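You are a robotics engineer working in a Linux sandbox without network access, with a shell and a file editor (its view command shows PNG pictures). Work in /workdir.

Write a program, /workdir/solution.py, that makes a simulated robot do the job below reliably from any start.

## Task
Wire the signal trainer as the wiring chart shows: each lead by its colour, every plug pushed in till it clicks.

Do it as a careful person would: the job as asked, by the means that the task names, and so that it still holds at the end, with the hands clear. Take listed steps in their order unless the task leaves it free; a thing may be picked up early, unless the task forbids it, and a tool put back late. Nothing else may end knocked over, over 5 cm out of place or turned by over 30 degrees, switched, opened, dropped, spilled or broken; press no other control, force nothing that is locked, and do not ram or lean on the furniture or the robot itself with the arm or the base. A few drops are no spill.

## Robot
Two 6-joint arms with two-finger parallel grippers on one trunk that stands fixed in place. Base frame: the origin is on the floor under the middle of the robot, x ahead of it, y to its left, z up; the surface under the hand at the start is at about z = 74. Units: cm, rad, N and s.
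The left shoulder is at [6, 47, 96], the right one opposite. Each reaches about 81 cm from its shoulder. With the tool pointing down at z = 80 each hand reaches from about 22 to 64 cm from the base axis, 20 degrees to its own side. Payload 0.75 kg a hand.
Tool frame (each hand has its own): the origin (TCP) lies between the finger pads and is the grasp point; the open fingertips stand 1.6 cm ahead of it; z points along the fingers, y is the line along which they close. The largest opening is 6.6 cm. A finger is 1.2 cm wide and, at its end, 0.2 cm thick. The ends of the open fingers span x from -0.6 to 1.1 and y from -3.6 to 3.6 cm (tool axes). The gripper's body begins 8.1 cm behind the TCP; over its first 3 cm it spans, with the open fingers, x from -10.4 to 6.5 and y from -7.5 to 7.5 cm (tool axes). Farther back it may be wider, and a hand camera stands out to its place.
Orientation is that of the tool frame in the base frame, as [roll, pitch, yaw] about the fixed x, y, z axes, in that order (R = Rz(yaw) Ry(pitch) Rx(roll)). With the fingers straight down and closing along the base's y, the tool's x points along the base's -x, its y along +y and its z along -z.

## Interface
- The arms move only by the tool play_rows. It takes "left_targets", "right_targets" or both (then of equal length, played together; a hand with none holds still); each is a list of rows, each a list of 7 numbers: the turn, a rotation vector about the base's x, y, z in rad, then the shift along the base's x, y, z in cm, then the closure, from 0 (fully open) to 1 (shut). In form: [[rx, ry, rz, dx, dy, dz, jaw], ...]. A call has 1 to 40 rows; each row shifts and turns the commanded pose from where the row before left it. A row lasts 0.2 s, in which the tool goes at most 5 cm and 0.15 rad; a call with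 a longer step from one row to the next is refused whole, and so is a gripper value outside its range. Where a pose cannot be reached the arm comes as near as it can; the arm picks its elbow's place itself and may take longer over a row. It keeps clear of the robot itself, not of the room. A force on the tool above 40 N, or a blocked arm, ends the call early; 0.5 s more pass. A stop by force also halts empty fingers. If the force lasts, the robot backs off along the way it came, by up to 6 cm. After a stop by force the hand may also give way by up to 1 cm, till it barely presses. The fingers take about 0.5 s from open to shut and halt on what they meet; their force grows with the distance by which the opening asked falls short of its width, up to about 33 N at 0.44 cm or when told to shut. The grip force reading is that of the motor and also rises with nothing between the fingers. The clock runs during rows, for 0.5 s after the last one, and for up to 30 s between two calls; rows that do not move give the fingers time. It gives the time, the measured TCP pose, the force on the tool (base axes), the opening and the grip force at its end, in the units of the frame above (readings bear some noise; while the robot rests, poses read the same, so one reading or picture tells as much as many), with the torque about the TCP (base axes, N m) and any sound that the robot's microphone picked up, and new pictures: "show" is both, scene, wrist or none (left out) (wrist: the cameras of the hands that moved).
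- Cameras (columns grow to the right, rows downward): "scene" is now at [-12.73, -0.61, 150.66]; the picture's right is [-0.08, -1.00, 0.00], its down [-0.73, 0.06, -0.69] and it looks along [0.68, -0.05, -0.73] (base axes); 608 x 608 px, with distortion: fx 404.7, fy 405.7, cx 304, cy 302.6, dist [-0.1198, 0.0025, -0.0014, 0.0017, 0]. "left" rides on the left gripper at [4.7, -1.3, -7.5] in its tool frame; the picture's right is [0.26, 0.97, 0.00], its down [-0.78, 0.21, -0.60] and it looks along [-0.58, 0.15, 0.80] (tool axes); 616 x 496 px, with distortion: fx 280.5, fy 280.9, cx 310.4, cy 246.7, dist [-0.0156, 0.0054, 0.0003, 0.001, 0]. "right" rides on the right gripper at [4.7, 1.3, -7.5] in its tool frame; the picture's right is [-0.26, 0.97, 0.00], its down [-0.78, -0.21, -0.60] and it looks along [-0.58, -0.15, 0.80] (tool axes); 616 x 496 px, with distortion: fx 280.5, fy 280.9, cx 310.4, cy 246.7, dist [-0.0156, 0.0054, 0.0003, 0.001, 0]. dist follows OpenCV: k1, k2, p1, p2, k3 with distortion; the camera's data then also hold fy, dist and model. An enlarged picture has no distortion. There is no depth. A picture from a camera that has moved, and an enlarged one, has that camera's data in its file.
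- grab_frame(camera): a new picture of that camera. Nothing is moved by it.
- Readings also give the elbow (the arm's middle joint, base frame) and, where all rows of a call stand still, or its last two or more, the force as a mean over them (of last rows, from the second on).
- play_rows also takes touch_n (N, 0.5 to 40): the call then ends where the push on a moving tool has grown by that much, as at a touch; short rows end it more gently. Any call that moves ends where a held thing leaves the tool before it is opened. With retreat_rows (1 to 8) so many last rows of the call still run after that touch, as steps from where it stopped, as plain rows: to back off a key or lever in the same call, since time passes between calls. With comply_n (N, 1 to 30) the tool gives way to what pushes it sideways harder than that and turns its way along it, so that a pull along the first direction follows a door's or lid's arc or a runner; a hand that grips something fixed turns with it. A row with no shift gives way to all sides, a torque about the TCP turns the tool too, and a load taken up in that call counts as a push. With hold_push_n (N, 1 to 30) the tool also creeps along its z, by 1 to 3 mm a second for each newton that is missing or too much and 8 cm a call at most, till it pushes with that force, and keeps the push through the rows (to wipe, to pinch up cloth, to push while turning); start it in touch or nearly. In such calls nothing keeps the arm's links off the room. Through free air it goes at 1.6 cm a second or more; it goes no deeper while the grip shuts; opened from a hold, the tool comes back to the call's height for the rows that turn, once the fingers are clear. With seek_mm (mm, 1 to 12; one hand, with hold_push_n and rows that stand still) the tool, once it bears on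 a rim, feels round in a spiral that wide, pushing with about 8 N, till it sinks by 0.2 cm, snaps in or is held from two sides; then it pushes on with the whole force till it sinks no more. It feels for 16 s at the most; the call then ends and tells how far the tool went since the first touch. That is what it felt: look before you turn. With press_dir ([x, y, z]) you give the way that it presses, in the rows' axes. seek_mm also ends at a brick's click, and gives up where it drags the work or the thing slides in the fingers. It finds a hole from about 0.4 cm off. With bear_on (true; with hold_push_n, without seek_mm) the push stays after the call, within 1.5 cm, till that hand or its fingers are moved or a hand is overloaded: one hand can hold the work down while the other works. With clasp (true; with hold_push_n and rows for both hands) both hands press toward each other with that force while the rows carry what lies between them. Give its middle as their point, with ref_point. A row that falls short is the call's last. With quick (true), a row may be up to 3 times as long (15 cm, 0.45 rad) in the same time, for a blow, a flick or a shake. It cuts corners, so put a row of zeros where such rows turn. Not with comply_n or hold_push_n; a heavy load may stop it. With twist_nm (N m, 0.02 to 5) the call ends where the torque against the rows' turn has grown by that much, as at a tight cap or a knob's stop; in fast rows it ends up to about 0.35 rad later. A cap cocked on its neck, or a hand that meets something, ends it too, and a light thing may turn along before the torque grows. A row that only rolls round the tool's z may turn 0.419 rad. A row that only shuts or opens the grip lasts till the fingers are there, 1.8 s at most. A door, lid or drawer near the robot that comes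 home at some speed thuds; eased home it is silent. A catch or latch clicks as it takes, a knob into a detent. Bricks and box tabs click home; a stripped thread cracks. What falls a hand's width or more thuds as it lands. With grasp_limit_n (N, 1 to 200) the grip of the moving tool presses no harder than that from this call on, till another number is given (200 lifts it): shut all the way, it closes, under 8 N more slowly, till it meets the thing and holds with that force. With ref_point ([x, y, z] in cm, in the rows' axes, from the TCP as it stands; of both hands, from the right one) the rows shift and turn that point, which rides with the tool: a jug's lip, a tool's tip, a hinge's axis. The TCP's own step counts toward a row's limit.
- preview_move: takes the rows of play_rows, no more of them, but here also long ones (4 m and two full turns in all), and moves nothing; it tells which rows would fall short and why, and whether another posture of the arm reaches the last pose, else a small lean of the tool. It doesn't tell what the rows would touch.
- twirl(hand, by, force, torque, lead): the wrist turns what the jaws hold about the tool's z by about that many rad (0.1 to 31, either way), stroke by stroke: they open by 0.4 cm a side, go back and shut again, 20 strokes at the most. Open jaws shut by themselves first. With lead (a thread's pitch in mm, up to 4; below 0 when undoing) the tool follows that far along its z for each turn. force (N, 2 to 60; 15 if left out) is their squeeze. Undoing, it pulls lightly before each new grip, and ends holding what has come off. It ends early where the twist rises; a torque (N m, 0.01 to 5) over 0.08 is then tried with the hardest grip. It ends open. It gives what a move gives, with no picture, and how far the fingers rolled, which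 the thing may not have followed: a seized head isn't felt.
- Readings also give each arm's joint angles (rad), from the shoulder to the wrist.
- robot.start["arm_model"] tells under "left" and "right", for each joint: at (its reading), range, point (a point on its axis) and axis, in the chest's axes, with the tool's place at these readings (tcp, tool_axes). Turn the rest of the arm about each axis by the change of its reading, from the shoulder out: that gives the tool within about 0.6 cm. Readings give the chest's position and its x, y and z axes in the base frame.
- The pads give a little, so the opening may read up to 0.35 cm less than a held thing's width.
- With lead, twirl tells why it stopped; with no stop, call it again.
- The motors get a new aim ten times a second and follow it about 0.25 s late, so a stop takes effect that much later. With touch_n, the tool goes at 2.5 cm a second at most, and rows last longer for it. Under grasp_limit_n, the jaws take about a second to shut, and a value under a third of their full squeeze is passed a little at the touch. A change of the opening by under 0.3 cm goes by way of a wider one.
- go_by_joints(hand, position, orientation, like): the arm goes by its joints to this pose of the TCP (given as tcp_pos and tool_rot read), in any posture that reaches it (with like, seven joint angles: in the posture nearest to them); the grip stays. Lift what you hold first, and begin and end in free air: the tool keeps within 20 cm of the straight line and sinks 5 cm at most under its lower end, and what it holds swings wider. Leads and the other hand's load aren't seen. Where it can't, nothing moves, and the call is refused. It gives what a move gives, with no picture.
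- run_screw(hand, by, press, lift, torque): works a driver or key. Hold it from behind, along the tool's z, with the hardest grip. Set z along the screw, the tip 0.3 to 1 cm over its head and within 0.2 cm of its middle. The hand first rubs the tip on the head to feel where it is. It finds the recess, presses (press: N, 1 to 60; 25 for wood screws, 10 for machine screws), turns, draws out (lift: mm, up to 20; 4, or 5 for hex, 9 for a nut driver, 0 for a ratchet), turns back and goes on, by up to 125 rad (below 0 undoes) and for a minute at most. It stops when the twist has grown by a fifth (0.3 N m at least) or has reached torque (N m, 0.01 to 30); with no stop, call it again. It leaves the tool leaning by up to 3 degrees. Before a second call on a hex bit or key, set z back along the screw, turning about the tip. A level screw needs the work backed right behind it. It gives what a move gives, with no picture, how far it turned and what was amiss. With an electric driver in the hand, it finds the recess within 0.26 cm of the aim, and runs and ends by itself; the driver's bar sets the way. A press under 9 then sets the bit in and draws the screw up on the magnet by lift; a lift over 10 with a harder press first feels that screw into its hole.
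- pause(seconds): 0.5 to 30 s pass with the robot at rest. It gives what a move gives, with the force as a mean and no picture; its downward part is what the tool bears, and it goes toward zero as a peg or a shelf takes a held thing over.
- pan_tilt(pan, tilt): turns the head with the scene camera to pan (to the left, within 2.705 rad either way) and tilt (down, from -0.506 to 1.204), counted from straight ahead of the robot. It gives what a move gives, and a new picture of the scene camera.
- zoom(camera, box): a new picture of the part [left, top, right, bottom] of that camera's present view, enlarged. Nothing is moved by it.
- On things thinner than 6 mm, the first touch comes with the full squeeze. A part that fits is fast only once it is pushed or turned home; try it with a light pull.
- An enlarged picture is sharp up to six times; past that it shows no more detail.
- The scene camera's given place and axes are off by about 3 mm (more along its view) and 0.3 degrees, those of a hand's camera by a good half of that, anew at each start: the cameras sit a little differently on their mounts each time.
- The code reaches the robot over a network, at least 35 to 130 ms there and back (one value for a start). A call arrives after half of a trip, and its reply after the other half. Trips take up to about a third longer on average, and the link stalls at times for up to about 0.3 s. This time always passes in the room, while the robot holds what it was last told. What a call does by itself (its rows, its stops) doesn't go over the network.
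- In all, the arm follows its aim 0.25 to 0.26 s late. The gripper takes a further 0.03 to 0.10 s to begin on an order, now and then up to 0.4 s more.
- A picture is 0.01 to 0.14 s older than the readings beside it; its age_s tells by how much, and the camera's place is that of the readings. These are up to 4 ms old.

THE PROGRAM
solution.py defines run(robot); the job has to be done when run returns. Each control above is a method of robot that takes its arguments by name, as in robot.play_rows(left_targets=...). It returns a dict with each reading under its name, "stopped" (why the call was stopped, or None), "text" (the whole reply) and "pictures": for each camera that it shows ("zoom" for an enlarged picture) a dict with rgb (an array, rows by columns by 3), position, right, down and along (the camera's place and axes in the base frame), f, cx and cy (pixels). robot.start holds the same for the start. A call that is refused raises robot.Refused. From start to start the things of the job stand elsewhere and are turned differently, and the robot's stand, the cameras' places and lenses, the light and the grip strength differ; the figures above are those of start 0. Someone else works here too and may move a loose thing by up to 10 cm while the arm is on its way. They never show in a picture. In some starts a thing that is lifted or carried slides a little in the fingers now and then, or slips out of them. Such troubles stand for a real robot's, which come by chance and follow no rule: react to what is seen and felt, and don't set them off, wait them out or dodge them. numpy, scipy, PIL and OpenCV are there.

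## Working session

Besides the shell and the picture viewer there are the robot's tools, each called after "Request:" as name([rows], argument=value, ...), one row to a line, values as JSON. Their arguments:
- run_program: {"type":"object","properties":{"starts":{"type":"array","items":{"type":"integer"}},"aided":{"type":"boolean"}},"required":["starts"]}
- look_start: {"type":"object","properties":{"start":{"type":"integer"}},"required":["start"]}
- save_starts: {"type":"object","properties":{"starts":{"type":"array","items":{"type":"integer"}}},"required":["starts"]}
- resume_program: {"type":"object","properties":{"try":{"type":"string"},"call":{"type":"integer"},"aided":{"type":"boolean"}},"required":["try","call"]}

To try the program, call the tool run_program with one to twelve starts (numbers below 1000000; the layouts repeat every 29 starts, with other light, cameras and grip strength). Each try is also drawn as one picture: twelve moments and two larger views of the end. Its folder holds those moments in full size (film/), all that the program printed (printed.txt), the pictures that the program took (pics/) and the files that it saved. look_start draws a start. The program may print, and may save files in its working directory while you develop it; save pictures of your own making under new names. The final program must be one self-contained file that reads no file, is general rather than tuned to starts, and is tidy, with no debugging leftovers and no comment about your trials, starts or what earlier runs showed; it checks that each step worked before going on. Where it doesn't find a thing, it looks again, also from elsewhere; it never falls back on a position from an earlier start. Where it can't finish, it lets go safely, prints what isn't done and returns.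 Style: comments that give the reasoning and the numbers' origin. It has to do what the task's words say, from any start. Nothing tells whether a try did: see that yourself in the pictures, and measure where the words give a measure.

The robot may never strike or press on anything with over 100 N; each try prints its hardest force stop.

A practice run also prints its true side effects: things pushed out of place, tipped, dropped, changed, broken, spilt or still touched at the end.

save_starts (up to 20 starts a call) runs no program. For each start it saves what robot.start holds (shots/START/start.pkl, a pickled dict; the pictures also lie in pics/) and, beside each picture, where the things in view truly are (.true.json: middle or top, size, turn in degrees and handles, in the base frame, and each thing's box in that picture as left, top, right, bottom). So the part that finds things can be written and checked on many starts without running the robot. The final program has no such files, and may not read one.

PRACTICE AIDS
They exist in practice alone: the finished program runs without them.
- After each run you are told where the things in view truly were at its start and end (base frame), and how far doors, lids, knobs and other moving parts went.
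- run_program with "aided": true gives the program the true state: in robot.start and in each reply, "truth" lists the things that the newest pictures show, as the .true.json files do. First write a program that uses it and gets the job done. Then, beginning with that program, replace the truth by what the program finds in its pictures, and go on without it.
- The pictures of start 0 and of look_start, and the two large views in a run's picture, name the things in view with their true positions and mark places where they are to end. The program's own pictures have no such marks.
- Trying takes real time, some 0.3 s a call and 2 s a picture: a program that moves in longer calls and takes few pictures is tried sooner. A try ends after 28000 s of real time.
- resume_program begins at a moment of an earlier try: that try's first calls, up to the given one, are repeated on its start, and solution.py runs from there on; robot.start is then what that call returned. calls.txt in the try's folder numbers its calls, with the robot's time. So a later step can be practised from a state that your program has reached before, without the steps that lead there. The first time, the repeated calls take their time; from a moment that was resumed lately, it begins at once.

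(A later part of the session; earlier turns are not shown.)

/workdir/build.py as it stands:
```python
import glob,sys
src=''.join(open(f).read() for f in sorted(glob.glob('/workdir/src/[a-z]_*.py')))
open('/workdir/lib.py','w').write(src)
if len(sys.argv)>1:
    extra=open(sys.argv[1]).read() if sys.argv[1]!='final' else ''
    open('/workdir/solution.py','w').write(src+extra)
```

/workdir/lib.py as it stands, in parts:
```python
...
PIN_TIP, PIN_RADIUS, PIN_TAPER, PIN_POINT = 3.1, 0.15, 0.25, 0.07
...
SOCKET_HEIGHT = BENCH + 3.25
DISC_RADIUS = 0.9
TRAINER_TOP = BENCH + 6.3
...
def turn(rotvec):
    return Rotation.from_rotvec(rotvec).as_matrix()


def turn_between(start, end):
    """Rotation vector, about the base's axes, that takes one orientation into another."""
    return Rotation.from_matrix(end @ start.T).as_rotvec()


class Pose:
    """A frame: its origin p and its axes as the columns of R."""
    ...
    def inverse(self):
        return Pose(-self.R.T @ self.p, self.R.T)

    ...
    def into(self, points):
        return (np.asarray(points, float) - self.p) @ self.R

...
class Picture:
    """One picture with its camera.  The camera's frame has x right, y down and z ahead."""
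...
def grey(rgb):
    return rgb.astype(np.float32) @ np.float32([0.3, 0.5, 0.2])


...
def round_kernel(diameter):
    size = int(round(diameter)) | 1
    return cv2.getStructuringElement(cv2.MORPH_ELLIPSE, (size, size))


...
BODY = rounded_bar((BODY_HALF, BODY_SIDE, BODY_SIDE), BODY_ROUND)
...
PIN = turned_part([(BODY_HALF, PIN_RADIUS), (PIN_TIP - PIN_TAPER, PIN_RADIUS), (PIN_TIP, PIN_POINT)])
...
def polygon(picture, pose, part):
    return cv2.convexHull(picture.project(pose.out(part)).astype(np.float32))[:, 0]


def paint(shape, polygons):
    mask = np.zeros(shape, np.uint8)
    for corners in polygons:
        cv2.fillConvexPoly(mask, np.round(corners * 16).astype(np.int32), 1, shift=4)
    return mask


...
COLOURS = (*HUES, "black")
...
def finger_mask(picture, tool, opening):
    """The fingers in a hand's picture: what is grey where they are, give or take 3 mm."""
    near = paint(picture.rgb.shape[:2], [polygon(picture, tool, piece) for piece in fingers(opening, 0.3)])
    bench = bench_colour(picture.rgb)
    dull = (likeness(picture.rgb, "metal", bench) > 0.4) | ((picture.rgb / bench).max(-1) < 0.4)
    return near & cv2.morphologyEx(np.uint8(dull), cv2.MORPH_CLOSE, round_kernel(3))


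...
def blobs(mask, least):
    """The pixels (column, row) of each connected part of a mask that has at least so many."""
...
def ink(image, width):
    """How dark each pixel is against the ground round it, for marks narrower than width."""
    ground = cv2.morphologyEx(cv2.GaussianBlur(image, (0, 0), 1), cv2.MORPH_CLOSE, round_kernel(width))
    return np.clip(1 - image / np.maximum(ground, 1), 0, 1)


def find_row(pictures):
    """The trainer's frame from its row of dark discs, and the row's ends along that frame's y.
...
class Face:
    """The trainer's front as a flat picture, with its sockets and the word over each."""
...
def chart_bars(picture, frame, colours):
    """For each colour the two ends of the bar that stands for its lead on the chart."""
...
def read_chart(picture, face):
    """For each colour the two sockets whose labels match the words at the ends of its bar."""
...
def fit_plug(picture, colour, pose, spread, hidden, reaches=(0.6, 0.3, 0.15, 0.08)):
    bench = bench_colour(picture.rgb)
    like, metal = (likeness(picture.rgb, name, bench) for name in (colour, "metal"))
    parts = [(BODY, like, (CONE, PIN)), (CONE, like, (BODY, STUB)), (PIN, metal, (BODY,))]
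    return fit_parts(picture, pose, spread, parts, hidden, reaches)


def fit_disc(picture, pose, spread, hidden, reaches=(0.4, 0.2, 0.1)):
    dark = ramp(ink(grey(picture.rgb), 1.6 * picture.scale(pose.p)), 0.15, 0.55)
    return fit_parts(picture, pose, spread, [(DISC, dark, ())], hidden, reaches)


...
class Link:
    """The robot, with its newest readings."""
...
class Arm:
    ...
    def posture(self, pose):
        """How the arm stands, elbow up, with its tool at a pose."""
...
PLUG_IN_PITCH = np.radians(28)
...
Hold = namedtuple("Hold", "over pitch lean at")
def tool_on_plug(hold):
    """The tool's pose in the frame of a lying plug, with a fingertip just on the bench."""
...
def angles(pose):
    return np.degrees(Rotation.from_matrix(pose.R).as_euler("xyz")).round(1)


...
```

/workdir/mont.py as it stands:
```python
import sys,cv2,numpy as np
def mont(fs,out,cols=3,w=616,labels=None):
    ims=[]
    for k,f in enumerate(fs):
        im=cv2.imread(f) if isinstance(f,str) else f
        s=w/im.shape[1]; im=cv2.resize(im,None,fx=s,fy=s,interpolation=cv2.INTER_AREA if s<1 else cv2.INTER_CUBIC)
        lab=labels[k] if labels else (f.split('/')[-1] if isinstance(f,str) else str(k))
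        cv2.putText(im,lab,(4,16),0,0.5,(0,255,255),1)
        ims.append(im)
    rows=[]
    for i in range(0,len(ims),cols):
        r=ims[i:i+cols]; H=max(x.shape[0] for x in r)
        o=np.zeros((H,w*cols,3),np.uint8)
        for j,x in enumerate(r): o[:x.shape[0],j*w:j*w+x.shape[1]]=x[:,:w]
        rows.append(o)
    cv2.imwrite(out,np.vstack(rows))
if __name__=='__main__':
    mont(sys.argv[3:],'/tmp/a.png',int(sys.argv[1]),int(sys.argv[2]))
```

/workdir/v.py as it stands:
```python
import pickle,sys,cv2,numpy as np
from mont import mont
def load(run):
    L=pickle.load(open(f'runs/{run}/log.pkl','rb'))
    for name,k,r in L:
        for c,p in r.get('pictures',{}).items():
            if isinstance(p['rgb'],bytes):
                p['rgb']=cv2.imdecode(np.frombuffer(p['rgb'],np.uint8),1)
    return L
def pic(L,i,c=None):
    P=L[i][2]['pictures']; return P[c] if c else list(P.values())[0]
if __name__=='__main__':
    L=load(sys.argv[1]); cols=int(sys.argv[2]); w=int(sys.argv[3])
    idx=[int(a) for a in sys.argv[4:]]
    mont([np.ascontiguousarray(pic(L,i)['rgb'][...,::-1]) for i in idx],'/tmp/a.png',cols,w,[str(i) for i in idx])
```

View /tmp/a.png

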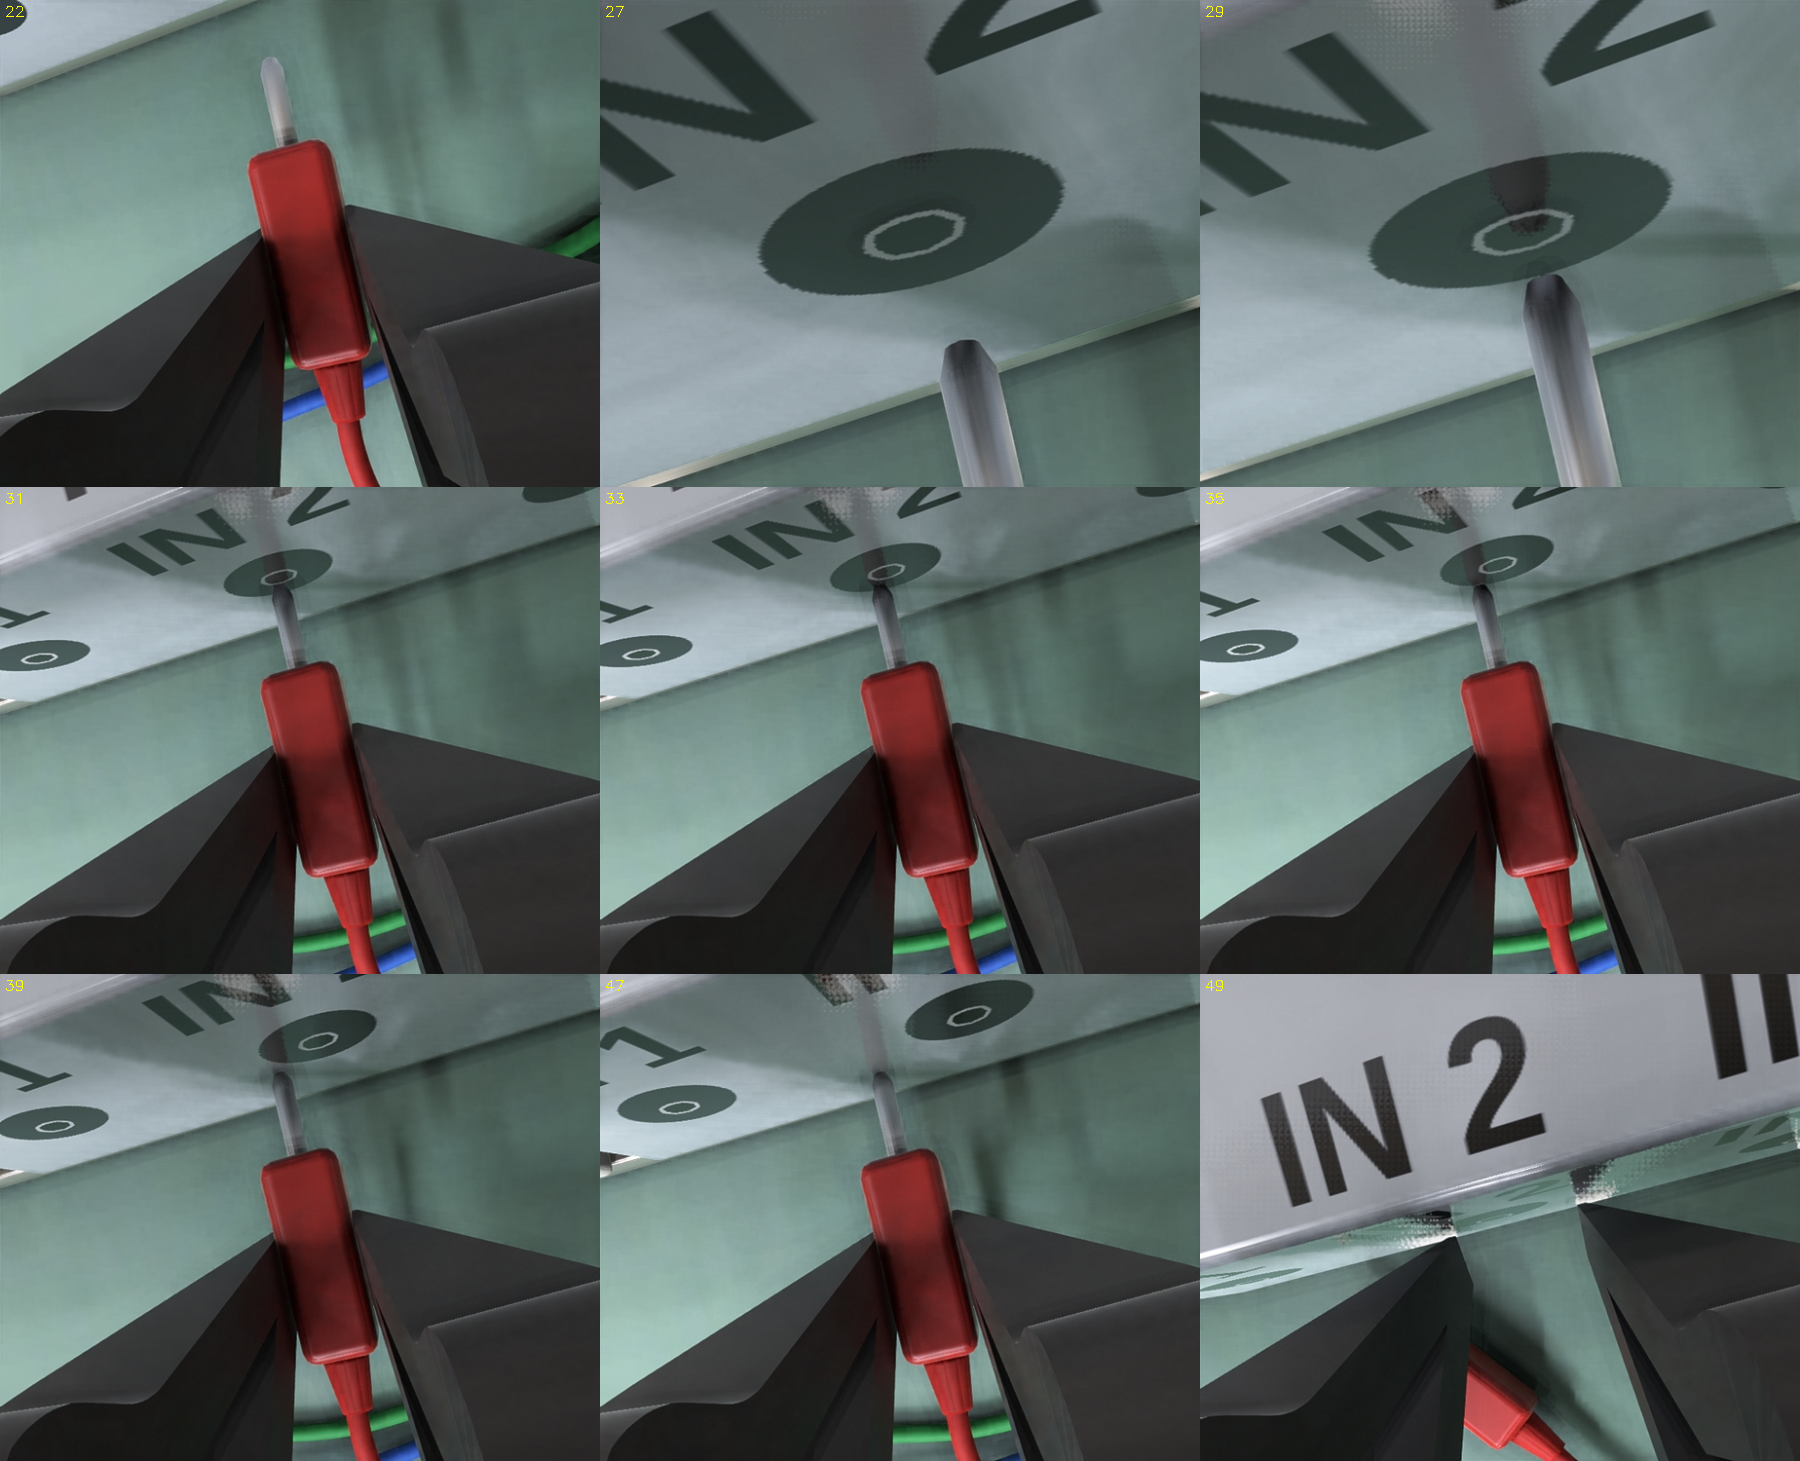

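```bash
cd /workdir; cat > t8.py <<'EOF'
from lib import *
import lib
from v import *
np.set_printoptions(precision=3, suppress=True, linewidth=200)
def toolpose(st,side): return Pose(st[f'{side}_tcp_pos'],Rotation.from_euler('xyz',st[f'{side}_tool_rot']).as_matrix())
for run,side,colour in (('010_start16','right','red'),('010_start1','left','yellow')):
    L=load(run); st={}
    print(run)
    print([ (t['name'],t.get('size')) for t in L[0][2].get('truth',[])][:4] if isinstance(L[0][2].get('truth'),list) else str(L[0][2].get('truth'))[:800])
    held=None
    for i,(n,k,r) in enumerate(L):
        st.update(r)
        if n=='zoom' and k['camera']==side and i>19:
            P=Picture(pic(L,i)); T=toolpose(st,side); hid=finger_mask(P,T,st[f'{side}_opening'])
            if held is None: held=tool_on_plug(Hold(True,PLUG_IN_PITCH,0,0)).inverse()
            plug,sh=fit_plug(P,colour,T@held,[.4,.15,.4,.05,.08,.05],hid)
            if sh>0.4 and k['box'][2]-k['box'][0]>140 and k['box'][2]-k['box'][0]<275: held=T.inverse()@plug
            plug=T@held
            # discs
            sc=P.focal[0]/11
            out=[]
            cov=paint(P.rgb.shape[:2],[polygon(P,plug,p) for p in (BODY,PIN)])
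            hid2=hid|cv2.dilate(cov,round_kernel(0.2*sc))
            R=turn([0,0.055,-0.08]) if side=='right' else np.eye(3)
            for px in blobs((ink(grey(P.rgb),1.6*sc)>0.3)&(hid==0),0.3*sc**2):
                rays=P.rays(px)@R
                if rays[:,0].min()<0.05: continue
                flat=rays/rays[:,:1]; _,w,h=flat.std(0)
                pose=Pose(P.pose.p+R@flat.mean(0)*0.45/w,R)
                if abs(pose.p[2]-77)>3: continue
                pose,s=fit_disc(P,pose,[1,1,1,.05,.1,.1],hid2,(.2,.1))
                if s>0.7: out.append((pose,s))
            tip=plug.out([PIN_TIP,0,0])
            for pose,s in out:
                c=pose.into(P.pose.p); t=pose.into(tip)
                kk=(t[0]-c[0])/(0-c[0])
                print(i,round(sh,2),'disc',pose.p,angles(pose),round(s,2),'cam',c,'tip',t,'r if touching',round(0.9*kk,3))
            if len(out)>1: print('   spacing',[round(np.linalg.norm(a[0].p-b[0].p),3) for a,b in itertools.combinations(out,2)])
EOF
python3 t8.py
```

```text
010_start16
[('yellow lead', None), ('yellow plug', [1.3, 1.3, 5.8]), ('yellow plug', [1.3, 1.3, 5.8]), ('black lead', None)]
20 0.49 disc [54.389 -6.863 76.062] [-0.1  3.1 -4.5] 1.0 cam [-7.266 -2.268 14.915] tip [-4.04  0.67  5.54] r if touching 0.4
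20 0.49 disc [54.747 -2.188 76.206] [-0.   3.  -4.6] 1.0 cam [-7.211 -6.95  14.783] tip [-4.005 -4.019  5.4  ] r if touching 0.4
20 0.49 disc [55.952  5.591 74.956] [-0.1  4.2 -3.6] 1.0 cam [ -8.431 -14.695  15.8  ] tip [ -4.983 -11.801   6.491] r if touching 0.368
   spacing [np.float64(4.691), np.float64(12.601), np.float64(7.971)]
23 0.0 disc [54.681 -6.936 76.502] [-0.5  3.1 -4.8] 0.95 cam [-5.283 -2.991  9.138] tip [-2.069 -0.057 -0.352] r if touching 0.547
25 0.04 disc [54.527 -6.8   76.509] [-0.2  3.2 -4.6] 0.97 cam [-4.222 -2.513  9.572] tip [-1.1    0.012 -0.027] r if touching 0.665
27 0.58 disc [54.526 -6.757 76.536] [-0.1  3.2 -4.6] 0.95 cam [-3.815 -2.54   9.551] tip [-0.687 -0.059 -0.084] r if touching 0.738
29 0.58 disc [54.501 -6.703 76.53 ] [-0.2  3.2 -4.6] 0.88 cam [-3.502 -2.487  9.608] tip [-0.321 -0.072  0.002] r if touching 0.817
31 0.51 disc [54.498 -6.686 76.532] [-0.2  3.3 -4.5] 0.91 cam [-3.32  -2.396  9.535] tip [-0.15   0.137 -0.306] r if touching 0.859
31 0.51 disc [54.886 -1.975 76.621] [-0.1  3.2 -4.6] 1.0 cam [-3.306 -7.103  9.45 ] tip [-0.155 -4.591 -0.403] r if touching 0.858
   spacing [np.float64(4.728)]
33 0.53 disc [54.486 -6.705 76.548] [-0.2  3.3 -4.5] 0.91 cam [-3.266 -2.214  9.404] tip [-0.138  0.304 -0.437] r if touching 0.862
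33 0.53 disc [54.872 -1.996 76.639] [-0.1  3.2 -4.6] 1.0 cam [-3.261 -6.934  9.307] tip [-0.143 -4.422 -0.538] r if touching 0.861
   spacing [np.float64(4.726)]
35 0.54 disc [54.467 -6.7   76.572] [-0.1  3.2 -4.5] 0.9 cam [-3.194 -1.951  9.261] tip [-0.128  0.548 -0.626] r if touching 0.864
35 0.54 disc [54.842 -2.019 76.692] [-0.1  3.1 -4.6] 1.0 cam [-3.17  -6.651  9.139] tip [-0.12  -4.148 -0.752] r if touching 0.866
   spacing [np.float64(4.698)]
37 0.53 disc [54.458 -6.691 76.566] [-0.2  3.2 -4.5] 0.91 cam [-3.16  -1.817  9.185] tip [-0.127  0.705 -0.724] r if touching 0.864
37 0.53 disc [54.835 -2.001 76.674] [-0.2  3.2 -4.5] 1.0 cam [-3.15  -6.524  9.065] tip [-0.125 -4.001 -0.846] r if touching 0.864
   spacing [np.float64(4.707)]
39 0.52 disc [54.429 -6.664 76.567] [-0.2  3.1 -4.5] 1.0 cam [-3.077 -1.591  9.063] tip [-0.118  0.936 -0.869] r if touching 0.865
39 0.52 disc [54.812 -1.968 76.643] [-0.1  3.2 -4.5] 1.0 cam [-3.096 -6.29   8.977] tip [-0.125 -3.777 -0.955] r if touching 0.864
   spacing [np.float64(4.712)]
41 0.52 disc [54.456 -6.689 76.552] [-0.2  3.3 -4.5] 1.0 cam [-3.06  -1.382  9.003] tip [-0.122  1.154 -0.942] r if touching 0.864
41 0.52 disc [54.829 -1.995 76.662] [-0.1  3.2 -4.5] 1.0 cam [-3.051 -6.081  8.887] tip [-0.121 -3.556 -1.063] r if touching 0.864
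   spacing [np.float64(4.71)]
43 0.52 disc [54.438 -6.648 76.542] [-0.1  3.3 -4.4] 1.0 cam [-3.023 -1.14   8.886] tip [-0.118  1.385 -1.069] r if touching 0.865
43 0.52 disc [54.81  -1.952 76.645] [-0.1  3.3 -4.4] 1.0 cam [-3.025 -5.841  8.779] tip [-0.121 -3.326 -1.179] r if touching 0.864
   spacing [np.float64(4.711)]
45 0.52 disc [54.439 -6.687 76.547] [-0.2  3.3 -4.4] 1.0 cam [-2.995 -0.981  8.791] tip [-0.117  1.566 -1.174] r if touching 0.865
45 0.52 disc [54.815 -1.979 76.633] [-0.2  3.3 -4.4] 1.0 cam [-3.008 -5.702  8.686] tip [-0.126 -3.157 -1.28 ] r if touching 0.862
   spacing [np.float64(4.724)]
47 0.53 disc [54.424 -6.664 76.549] [-0.2  3.3 -4.4] 1.0 cam [-2.958 -0.75   8.691] tip [-0.118  1.782 -1.297] r if touching 0.864
47 0.53 disc [54.794 -1.96  76.649] [-0.1  3.3 -4.4] 1.0 cam [-2.96  -5.462  8.582] tip [-0.124 -2.937 -1.408] r if touching 0.862
   spacing [np.float64(4.72)]
010_start1
[('yellow lead', None), ('yellow plug', [1.3, 1.3, 5.8]), ('yellow plug', [1.3, 1.3, 5.8]), ('black lead', None)]
20 0.53 disc [54.198 16.262 76.821] [-0.   0.4  2.2] 1.0 cam [-5.243  0.239 15.449] tip [-2.507 -0.081  5.574] r if touching 0.47
20 0.53 disc [54.426  9.599 76.987] [-0.   0.4  2.2] 1.0 cam [-5.204  6.907 15.288] tip [-2.477  6.586  5.411] r if touching 0.472
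   spacing [np.float64(6.669)]
23 0.0 disc [54.243 16.418 77.039] [-0.4  0.5  2.3] 1.0 cam [-5.67   0.112 10.067] tip [-2.327  0.052  0.146] r if touching 0.531
25 0.44 disc [54.133 16.309 77.025] [-0.1  0.6  2.3] 1.0 cam [-3.922  0.126 10.207] tip [-0.641 -0.214  0.286] r if touching 0.753
27 0.44 disc [54.098 16.312 77.033] [0.1 0.6 2.3] 1.0 cam [-3.676  0.372 10.07 ] tip [-0.486 -0.004  0.103] r if touching 0.781
29 0.14 disc [54.13  16.309 77.013] [-0.2  0.5  2.3] 1.0 cam [-3.677  0.409  9.875] tip [-0.51   0.185 -0.111] r if touching 0.775
31 0.54 disc [56.176 14.208 74.524] [ 0.1 -1.4  2.2] 0.73 cam [-4.954  2.421 12.7  ] tip [-2.193  2.154  2.633] r if touching 0.502
31 0.54 disc [54.125 16.312 77.041] [0.  0.5 2.4] 0.9 cam [-3.392  0.245 10.027] tip [-0.29 -0.03  0.06] r if touching 0.823
   spacing [np.float64(3.869)]
33 0.56 disc [56.039 14.185 74.53 ] [ 0.1 -1.3  2.4] 0.72 cam [-4.686  2.427 12.697] tip [-1.934  2.156  2.603] r if touching 0.529
33 0.56 disc [54.091 16.293 77.062] [0.  0.5 2.3] 0.88 cam [-3.206  0.233 10.029] tip [-0.133 -0.034  0.028] r if touching 0.863
   spacing [np.float64(3.827)]
35 0.55 disc [56.009 14.226 74.544] [-0.1 -1.2  2.2] 0.74 cam [-4.614  2.236 12.543] tip [-1.9    2.014  2.459] r if touching 0.529
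35 0.55 disc [54.102 16.283 77.013] [-0.   0.6  2.2] 0.89 cam [-3.161  0.118  9.935] tip [-0.126 -0.111 -0.057] r if touching 0.864
   spacing [np.float64(3.737)]
37 0.54 disc [55.993 14.309 74.685] [-0.  -1.4  2.3] 0.72 cam [-4.542  2.066 12.279] tip [-1.877  1.834  2.178] r if touching 0.528
37 0.54 disc [54.108 16.296 77.048] [0.1 0.6 2.3] 0.88 cam [-3.124  0.032  9.773] tip [-0.122 -0.225 -0.233] r if touching 0.865
   spacing [np.float64(3.618)]
39 0.6 disc [55.928 14.432 74.803] [-0.  -1.4  2.4] 0.73 cam [-4.443  1.818 12.021] tip [-1.827  1.604  1.918] r if touching 0.53
39 0.6 disc [54.089 16.318 77.055] [-0.1  0.5  2.3] 0.91 cam [-3.065 -0.149  9.627] tip [-0.111 -0.355 -0.382] r if touching 0.867
   spacing [np.float64(3.465)]
41 0.56 disc [55.922 14.581 74.905] [ 0.  -1.3  2.5] 0.71 cam [-4.401  1.431 11.677] tip [-1.824  1.195  1.562] r if touching 0.527
41 0.56 disc [54.095 16.327 77.082] [0.  0.5 2.3] 0.93 cam [-3.001 -0.406  9.371] tip [-0.102 -0.632 -0.657] r if touching 0.869
   spacing [np.float64(3.335)]
43 0.59 disc [55.848 14.635 75.035] [ 0.  -1.4  2.5] 0.72 cam [-4.253  1.187 11.405] tip [-1.754  0.958  1.275] r if touching 0.529
43 0.59 disc [54.096 16.281 77.042] [-0.   0.6  2.3] 0.96 cam [-2.961 -0.564  9.257] tip [-0.097 -0.765 -0.777] r if touching 0.871
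   spacing [np.float64(3.131)]
45 0.56 disc [55.769 14.79  75.189] [ 0.1 -1.5  2.5] 0.72 cam [-4.141  0.864 11.144] tip [-1.706  0.659  0.986] r if touching 0.529
45 0.56 disc [54.076 16.316 77.06 ] [-0.   0.6  2.3] 1.0 cam [-2.907 -0.757  9.129] tip [-0.093 -0.94  -0.932] r if touching 0.871
   spacing [np.float64(2.949)]
47 0.54 disc [55.877 14.866 74.867] [-0.3 -0.9  3.2] 0.77 cam [-4.329  0.612 11.316] tip [-1.831  0.458  1.168] r if touching 0.519
47 0.54 disc [54.065 16.334 77.048] [0.  0.6 2.3] 1.0 cam [-2.865 -0.941  9.031] tip [-0.094 -1.105 -1.045] r if touching 0.871
   spacing [np.float64(3.192)]
```

```bash
cd /workdir; sed -i 's/^DISC_RADIUS = 0.9$/DISC_RADIUS = 0.862/' src/a_geom.py; python3 build.py; cat > t9.py <<'EOF'
from lib import *
from v import *
import sys
np.set_printoptions(precision=2, suppress=True, linewidth=220)
class R: pass
def toolpose(st,side): return Pose(st[f'{side}_tcp_pos'],Rotation.from_euler('xyz',st[f'{side}_tool_rot']).as_matrix())
def analyse(run,lo=0,hi=10**9):
    L=load(run); rb=R(); rb.start=L[0][2]; link=Link(rb); arms={s:Arm(link,s) for s in ('left','right')}
    cmd={s:arms[s].pose for s in arms}
    for i,(n,k,r) in enumerate(L[1:],1):
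        before={s:arms[s].pose for s in arms}
        link.state.update(r)
        if n=='play_rows':
            for s in arms:
                if f'{s}_targets' in k:
                    rows=np.array(k[f'{s}_targets']); a=arms[s]
                    for row in rows: cmd[s]=Pose(cmd[s].p+row[3:6],turn(row[:3])@cmd[s].R)
                    if lo<=i<=hi: print(i,s[0],len(rows),'cmd',rows[:,3:6].sum(0),'got',a.pose.p-before[s].p,'lead mrad',((a.posture(cmd[s]).angles-a.posture(a.pose).angles)*1000).round(1),'went',((a.posture(a.pose).angles-a.posture(before[s]).angles)*1000).round(1),'rot',(turn_between(a.pose.R,cmd[s].R)*1000).round(0),r[f'{s}_ft_force'],r['stopped'] or '')
if __name__=='__main__':
    analyse(sys.argv[1],*map(int,sys.argv[2:]))
EOF
python3 t9.py 010_start1 9 50; python3 t9.py 010_start16 9 50
```

```text
10 l 20 cmd [ -0.69 -23.75 -16.9 ] got [ -1.   -23.33 -17.  ] lead mrad [-10.6  -7.6   1.3] went [-793.4 -920.1  488.4] rot [ -2. -19. -12.] [-5.4, 9.4, 2.2] 
12 l 4 cmd [-1.14  0.48 -5.4 ] got [-1.08  0.17 -5.21] lead mrad [ -7.5 -14.1   1.5] went [ 10.  -97.5 -31.7] rot [ 10. -14.  -5.] [0.7, -2.3, 3.4] 
14 l 3 cmd [-0.48 -0.34 -1.71] got [-0.26 -0.21 -1.66] lead mrad [-17.8 -11.5  -4.7] went [ -7.2 -32.8  -4.6] rot [  8. -24. -13.] [1.9, -1.1, 3.9] 
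15 l 3 cmd [-0.24 -0.   -1.13] got [-0.25 -0.06 -0.79] lead mrad [-12.7 -22.6   0.9] went [-13.   -9.6 -14. ] rot [  8. -11. -13.] [3.7, -3.9, 14.6] 
17 l 1 cmd [0. 0. 0.] got [ 0.14 -0.01 -0.07] lead mrad [-12.2 -20.4  -0.7] went [-0.5 -2.2  1.6] rot [  7.  -5. -10.] [1.5, -0.5, 11.0] 
18 l 3 cmd [ 0.25 -0.41  4.  ] got [-0.36  0.    2.49] lead mrad [-9.3 21.  -2.4] went [-2.9 57.3 -5.2] rot [-19. -34.  -8.] [0.7, -1.3, -7.3] 
19 l 14 cmd [20.86 -2.48  4.99] got [20.75 -2.62  5.05] lead mrad [ -1.2  18.5 -24.4] went [238.3  49.9 138.7] rot [-31. -43. -11.] [-4.8, 3.4, -1.0] 
21 l 6 cmd [-0.15  0.02 -5.7 ] got [ 0.04  0.02 -5.17] lead mrad [ -1.3   5.5 -18.9] went [-14.  -98.  -42.9] rot [-29. -29.  -5.] [-6.9, 6.4, 2.3] 
24 l 3 cmd [ 1.65 -0.03  0.27] got [ 1.6  -0.3   0.16] lead mrad [  3.4  10.8 -24.2] went [ 27.7 -24.9  63.2] rot [-26. -27.  -5.] [-8.0, 8.2, 2.5] 
26 l 1 cmd [-0.06  0.22 -0.24] got [ 0.12  0.24 -0.13] lead mrad [ -1.7   8.6 -24.6] went [ 8.6 -2.   3. ] rot [-17. -26.  -6.] [0.7, -1.7, 0.9] 
28 l 1 cmd [ 0.19  0.   -0.11] got [ 0.    0.16 -0.24] lead mrad [ -0.2   6.6 -14.6] went [-1.1 -6.8  2.7] rot [-19. -26. -10.] [-7.5, 7.5, 2.8] 
30 l 2 cmd [ 0.3   0.01 -0.  ] got [ 0.25 -0.16  0.17] lead mrad [  1.8   4.6 -18.8] went [ 2.5 -3.5 15.4] rot [-20. -29.  -2.] [-9.6, 7.6, 2.5] 
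32 l 2 cmd [ 0.3   0.01 -0.  ] got [ 0.12 -0.01  0.04] lead mrad [  4.5   1.4 -14.8] went [ 1.8 -2.4  7.4] rot [-20. -31.  -4.] [-8.9, 8.4, 3.0] 
34 l 2 cmd [ 0.3   0.01 -0.  ] got [ 0.03 -0.09 -0.14] lead mrad [  9.1   2.5 -13. ] went [-0.2 -6.8  9.7] rot [-21. -36.  -7.] [-13.1, 8.8, 4.3] 
36 l 2 cmd [ 0.3   0.01 -0.  ] got [ 0.03 -0.11 -0.14] lead mrad [13.7  2.8 -9.2] went [-0.2 -6.1  7.8] rot [-22. -40.  -4.] [-14.9, 9.9, 3.6] 
38 l 2 cmd [ 0.3   0.01 -0.  ] got [ 0.01 -0.11 -0.13] lead mrad [19.4  3.2 -5.7] went [-1.4 -6.3  8.3] rot [-24. -43.  -5.] [-17.8, 10.7, 5.5] 
40 l 2 cmd [ 0.3   0.01 -0.  ] got [-0.02 -0.26 -0.23] lead mrad [26.6  7.1 -5.8] went [-2.9 -9.8 12. ] rot [-26. -48.   0.] [-20.4, 11.9, 4.7] 
42 l 2 cmd [ 0.3   0.01 -0.  ] got [ 0.02 -0.15 -0.13] lead mrad [31.4  8.2 -4.9] went [-0.5 -7.1 11.1] rot [-26. -54.   0.] [-22.6, 12.8, 5.9] 
44 l 2 cmd [ 0.3   0.01 -0.  ] got [ 0.03 -0.16 -0.13] lead mrad [36.5  9.7 -4.3] went [-0.9 -7.5 11.7] rot [-27. -59.   1.] [-24.7, 14.6, 5.9] 
46 l 2 cmd [ 0.3   0.01 -0.  ] got [ 0.   -0.16 -0.1 ] lead mrad [42.   9.7 -2.1] went [-1.3 -6.2 10.1] rot [-29. -64.   4.] [-26.8, 13.6, 6.6] 
48 l 1 cmd [0. 0. 0.] got [2.27 1.64 0.63] lead mrad [ -3.6  10.5 -18.3] went [45.7 -0.8 16.2] rot [-29. -32. -14.] [-5.5, 5.9, 2.4] 
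50 l 7 cmd [-2.41 -0.74  5.59] got [-2.21 -0.95  4.7 ] lead mrad [ -3.2  38.2 -36.2] went [-44.2 123.  -55.8] rot [-36. -37. -13.] [10.4, -8.9, -5.3] 
10 r 18 cmd [  3.66   7.73 -16.54] got [  3.28   7.41 -16.46] lead mrad [10.5 -9.8 -0.5] went [ 460.7 -650.4   43.5] rot [ -7. -23.  14.] [-4.6, -3.7, 1.9] 
12 r 4 cmd [-0.28  0.04 -5.64] got [-0.4   0.04 -5.58] lead mrad [  5.7 -15.4   9.8] went [  -9.7 -161.9    4.5] rot [ -6. -21.   2.] [-5.5, -4.5, 3.7] 
14 r 3 cmd [ 0.29 -0.09 -1.96] got [ 0.29 -0.1  -1.99] lead mrad [  3.8 -11.4   7.9] went [-18.7 -61.4  17. ] rot [  0. -19.   5.] [-5.2, -3.4, 3.5] 
15 r 3 cmd [-0.03  0.02 -1.07] got [ 0.03  0.05 -0.79] lead mrad [  6.  -19.3   6.9] went [ -3.5 -20.1   1. ] rot [ -3. -18.  10.] [-5.7, -4.1, 11.6] 
17 r 1 cmd [0. 0. 0.] got [ 0.25  0.   -0.03] lead mrad [  9.1 -17.7   3.2] went [-3.1 -1.6  3.6] rot [ -5. -15.   5.] [-1.4, -1.1, 9.9] 
18 r 3 cmd [0.03 0.02 3.7 ] got [-0.07  0.06  2.94] lead mrad [ 8.7  8.4 -4.5] went [ 0.4 87.8 -9.2] rot [ -2. -25.   8.] [6.5, 3.6, -6.5] 
19 r 16 cmd [13.73 28.9   4.5 ] got [13.68 28.53  4.28] lead mrad [  2.3   7.3 -11.9] went [ 234.5 -251.1  677. ] rot [ 27. -32.  14.] [-7.4, -8.9, 2.1] 
21 r 6 cmd [ 1.92 -0.81 -5.46] got [ 1.86 -0.68 -5.36] lead mrad [  0.4   6.5 -13.2] went [ -35.4 -134.3   64.8] rot [ 27. -29.   5.] [-8.4, -10.8, 2.8] 
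24 r 3 cmd [0.91 0.05 0.33] got [0.85 0.16 0.33] lead mrad [  0.3   7.  -13.4] went [ -5.4 -32.   86. ] rot [ 23. -31.   1.] [-9.7, -9.8, 1.7] 
26 r 1 cmd [ 0.4  -0.03 -0.02] got [ 0.4  -0.05 -0.06] lead mrad [  0.6   6.8 -10.9] went [ -4.8 -10.   17.7] rot [ 22. -30.   1.] [-8.8, -10.1, 2.8] 
28 r 1 cmd [0.4  0.03 0.05] got [0.34 0.03 0.05] lead mrad [-2.3  6.6 -9.9] went [-2.3 -9.2 20. ] rot [ 24. -27.   6.] [-10.2, -10.9, 1.7] 
30 r 2 cmd [ 0.3  -0.02 -0.02] got [ 0.15  0.11 -0.09] lead mrad [-4.5  7.2 -9. ] went [-2.2 -7.2 11.9] rot [ 22. -29.   3.] [-11.1, -11.5, 2.6] 
32 r 2 cmd [ 0.3  -0.02 -0.02] got [ 0.04  0.15 -0.14] lead mrad [-9.6  8.6 -7.9] went [ 0.8 -8.1 11.8] rot [ 24. -32.  -0.] [-12.4, -11.4, 3.4] 
34 r 2 cmd [ 0.3  -0.02 -0.02] got [ 0.    0.27 -0.12] lead mrad [-16.3  12.9 -14.7] went [  2.4 -11.2  19.9] rot [ 26. -37.  -2.] [-14.9, -13.3, 3.5] 
36 r 2 cmd [ 0.3  -0.02 -0.02] got [ 0.01  0.11 -0.09] lead mrad [-21.   10.7  -8. ] went [ 0.3 -4.7  6.8] rot [ 26. -39.  -5.] [-16.2, -13.3, 4.0] 
38 r 2 cmd [ 0.3  -0.02 -0.02] got [ 0.    0.21 -0.09] lead mrad [-26.5  11.   -6.9] went [ 1.2 -7.3 12.6] rot [ 27. -42. -13.] [-16.3, -12.7, 4.1] 
40 r 2 cmd [ 0.3  -0.02 -0.02] got [ 0.02  0.2  -0.08] lead mrad [-31.1  12.2  -8.8] went [ 0.3 -8.4 15.7] rot [ 26. -48. -15.] [-19.2, -15.3, 4.3] 
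42 r 2 cmd [ 0.3  -0.02 -0.02] got [ 0.    0.26 -0.13] lead mrad [-37.4  14.5 -10.3] went [ 2.1 -9.7 15.7] rot [ 26. -51. -18.] [-21.1, -15.6, 4.4] 
44 r 2 cmd [ 0.3  -0.02 -0.02] got [ 0.    0.17 -0.07] lead mrad [-43.4  14.3  -8.6] went [ 1.8 -7.2 12.7] rot [ 28. -53. -20.] [-22.4, -16.6, 5.1] 
46 r 2 cmd [ 0.3  -0.02 -0.02] got [ 0.01  0.2  -0.11] lead mrad [-48.2  14.   -5.2] went [ 0.7 -7.3 11.4] rot [ 27. -56. -25.] [-24.3, -16.3, 5.4] 
48 r 1 cmd [0. 0. 0.] got [ 2.24 -1.71  0.44] lead mrad [ -4.4  16.6 -22. ] went [-43.9  -2.6  16.8] rot [ 27. -39.  -1.] [-13.5, -12.9, 2.1] 
50 r 7 cmd [-2.23 -0.1   5.83] got [-1.75 -0.37  4.54] lead mrad [  3.9  47.8 -37. ] went [  19.2  135.7 -104.8] rot [ 37. -46.   8.] [11.9, 11.8, -6.1] 
```

```bash
cd /workdir; cat > t10.py <<'EOF'
from t9 import *
for run,side,a,b in (('010_start1','left',32,46),('010_start16','right',30,46)):
    L=load(run); rb=R(); rb.start=L[0][2]; link=Link(rb); arm=Arm(link,side)
    link.state.update(L[a][2]); p0=arm.pose; f0=np.array(L[a][2][side+'_ft_force'])
    link.state.update(L[b][2]); p1=arm.pose; f1=np.array(L[b][2][side+'_ft_force'])
    cmd=sum(np.array(L[i][1][side+'_targets'])[:,3:6].sum(0) for i in range(a+2,b+1,2))
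    lead=cmd-(p1.p-p0.p)
    P=arm.posture(p1); tip=p1.p+[3.6,0,-.7]
    A=np.cross(P.axes,p1.p-P.pivots); z=p1.R[:,2]
    for kw in (0,1,2,4):
        C=A.T@A+kw*arm.hand**2*(np.eye(3)-np.outer(z,z))
        print(run,kw,'lead',lead,'dF',f1-f0,'C x',C[0]/C[0,0],'F from lead (K=80)',np.linalg.solve(C,lead)*8000, arm.hand)
EOF
python3 t10.py; python3 - <<'EOF'
import sys; sys.path.insert(0,'/workdir')
import os; os.chdir('/workdir')
from v import *
L=load('010_start4')
print([(i,n,k) for i,(n,k,r) in enumerate(L) if n!='play_rows'])
mont([np.ascontiguousarray(pic(L,i)['rgb'][...,::-1]) for i in range(len(L)) if L[i][0] in('zoom','pan_tilt')][:8],'/tmp/a.png',4,450)
EOF
```

```text
010_start1 0 lead [2.   1.13 0.98] dF [-17.9   5.2   3.6] C x [1.   0.32 0.79] F from lead (K=80) [ 9.46  0.43 -1.5 ] 19.97269385979808
010_start1 1 lead [2.   1.13 0.98] dF [-17.9   5.2   3.6] C x [1.   0.26 0.74] F from lead (K=80) [ 7.34  1.21 -0.67] 19.97269385979808
010_start1 2 lead [2.   1.13 0.98] dF [-17.9   5.2   3.6] C x [1.   0.22 0.7 ] F from lead (K=80) [ 6.14  1.44 -0.32] 19.97269385979808
010_start1 4 lead [2.   1.13 0.98] dF [-17.9   5.2   3.6] C x [1.   0.17 0.65] F from lead (K=80) [ 4.74  1.47 -0.05] 19.97269385979808
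010_start16 0 lead [ 2.31 -1.76  0.69] dF [-13.2  -4.8   2.8] C x [ 1.   -0.5   0.63] F from lead (K=80) [ 7.07 -1.8  -0.44] 19.972205686903987
010_start16 1 lead [ 2.31 -1.76  0.69] dF [-13.2  -4.8   2.8] C x [ 1.   -0.44  0.6 ] F from lead (K=80) [ 5.75 -2.27 -0.02] 19.972205686903987
010_start16 2 lead [ 2.31 -1.76  0.69] dF [-13.2  -4.8   2.8] C x [ 1.   -0.4   0.58] F from lead (K=80) [ 5.02 -2.31  0.1 ] 19.972205686903987
010_start16 4 lead [ 2.31 -1.76  0.69] dF [-13.2  -4.8   2.8] C x [ 1.   -0.33  0.55] F from lead (K=80) [ 4.11 -2.14  0.17] 19.972205686903987
[(0, 'start', {}), (3, 'pan_tilt', {'pan': 0, 'tilt': 0.85}), (4, 'zoom', {'camera': 'scene', 'box': [294, 287, 541, 423]}), (5, 'zoom', {'camera': 'scene', 'box': [68, 287, 313, 423]}), (6, 'zoom', {'camera': 'scene', 'box': [325, 285, 423, 301]}), (7, 'zoom', {'camera': 'scene', 'box': [233, 285, 331, 302]}), (8, 'zoom', {'camera': 'scene', 'box': [143, 286, 241, 302]}), (9, 'zoom', {'camera': 'scene', 'box': [164, 118, 360, 313]})]
```

View /tmp/a.png

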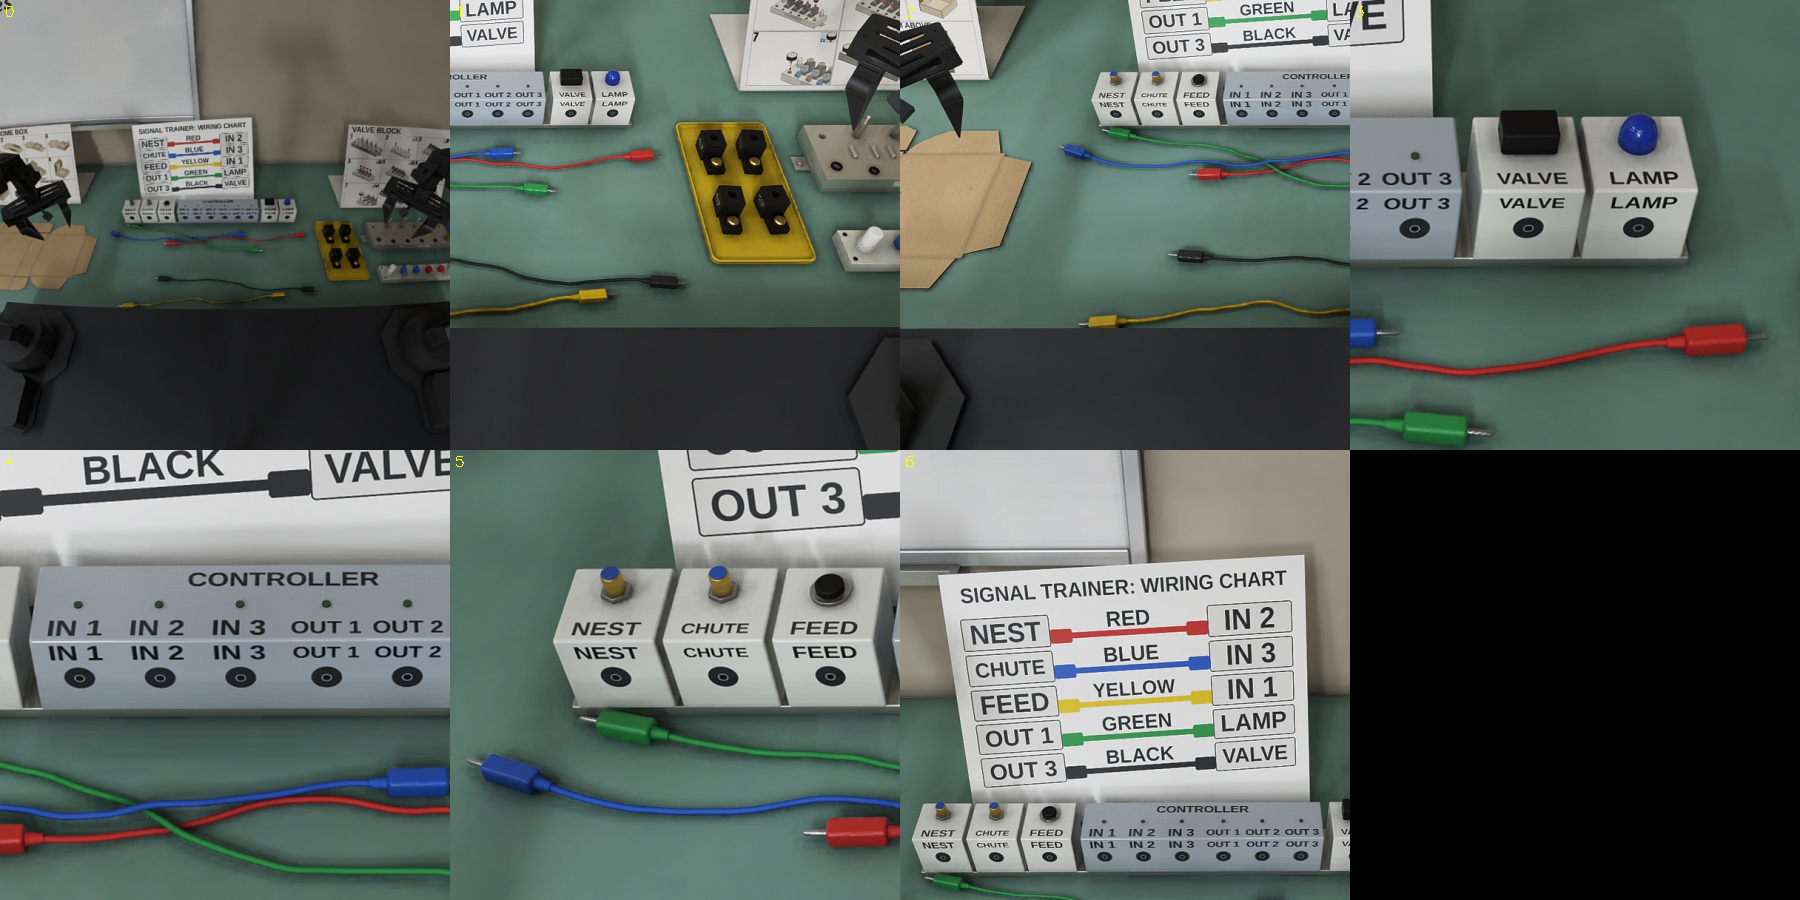

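```bash
cd /workdir; cat > t11.py <<'EOF'
from t9 import *
import lib
L=load('010_start4')
P={i:Picture(pic(L,i)) for i in range(3,10)}
frame,half=find_row([P[4],P[5]]); face=Face(frame,half+8,[P[6],P[7],P[8]])
print(face.places)
b=chart_bars(P[9],frame,COLOURS); print(b)
print(read_chart(P[9],face))
EOF
python3 t11.py
```

```text
[ 27.25  21.    14.8    8.4    3.85  -0.7   -5.5  -10.05 -14.55 -21.   -27.25]
{'red': array([[202.06, 252.  ],
       [416.36, 238.86]]), 'yellow': array([[213.02, 346.28],
       [421.5 , 332.6 ]]), 'green': array([[218.39, 391.71],
       [423.92, 377.75]]), 'blue': array([[207.3 , 299.78],
       [419.03, 286.41]]), 'black': array([[ -0.48, 148.96],
       [220.92, 159.73]])}
None
```

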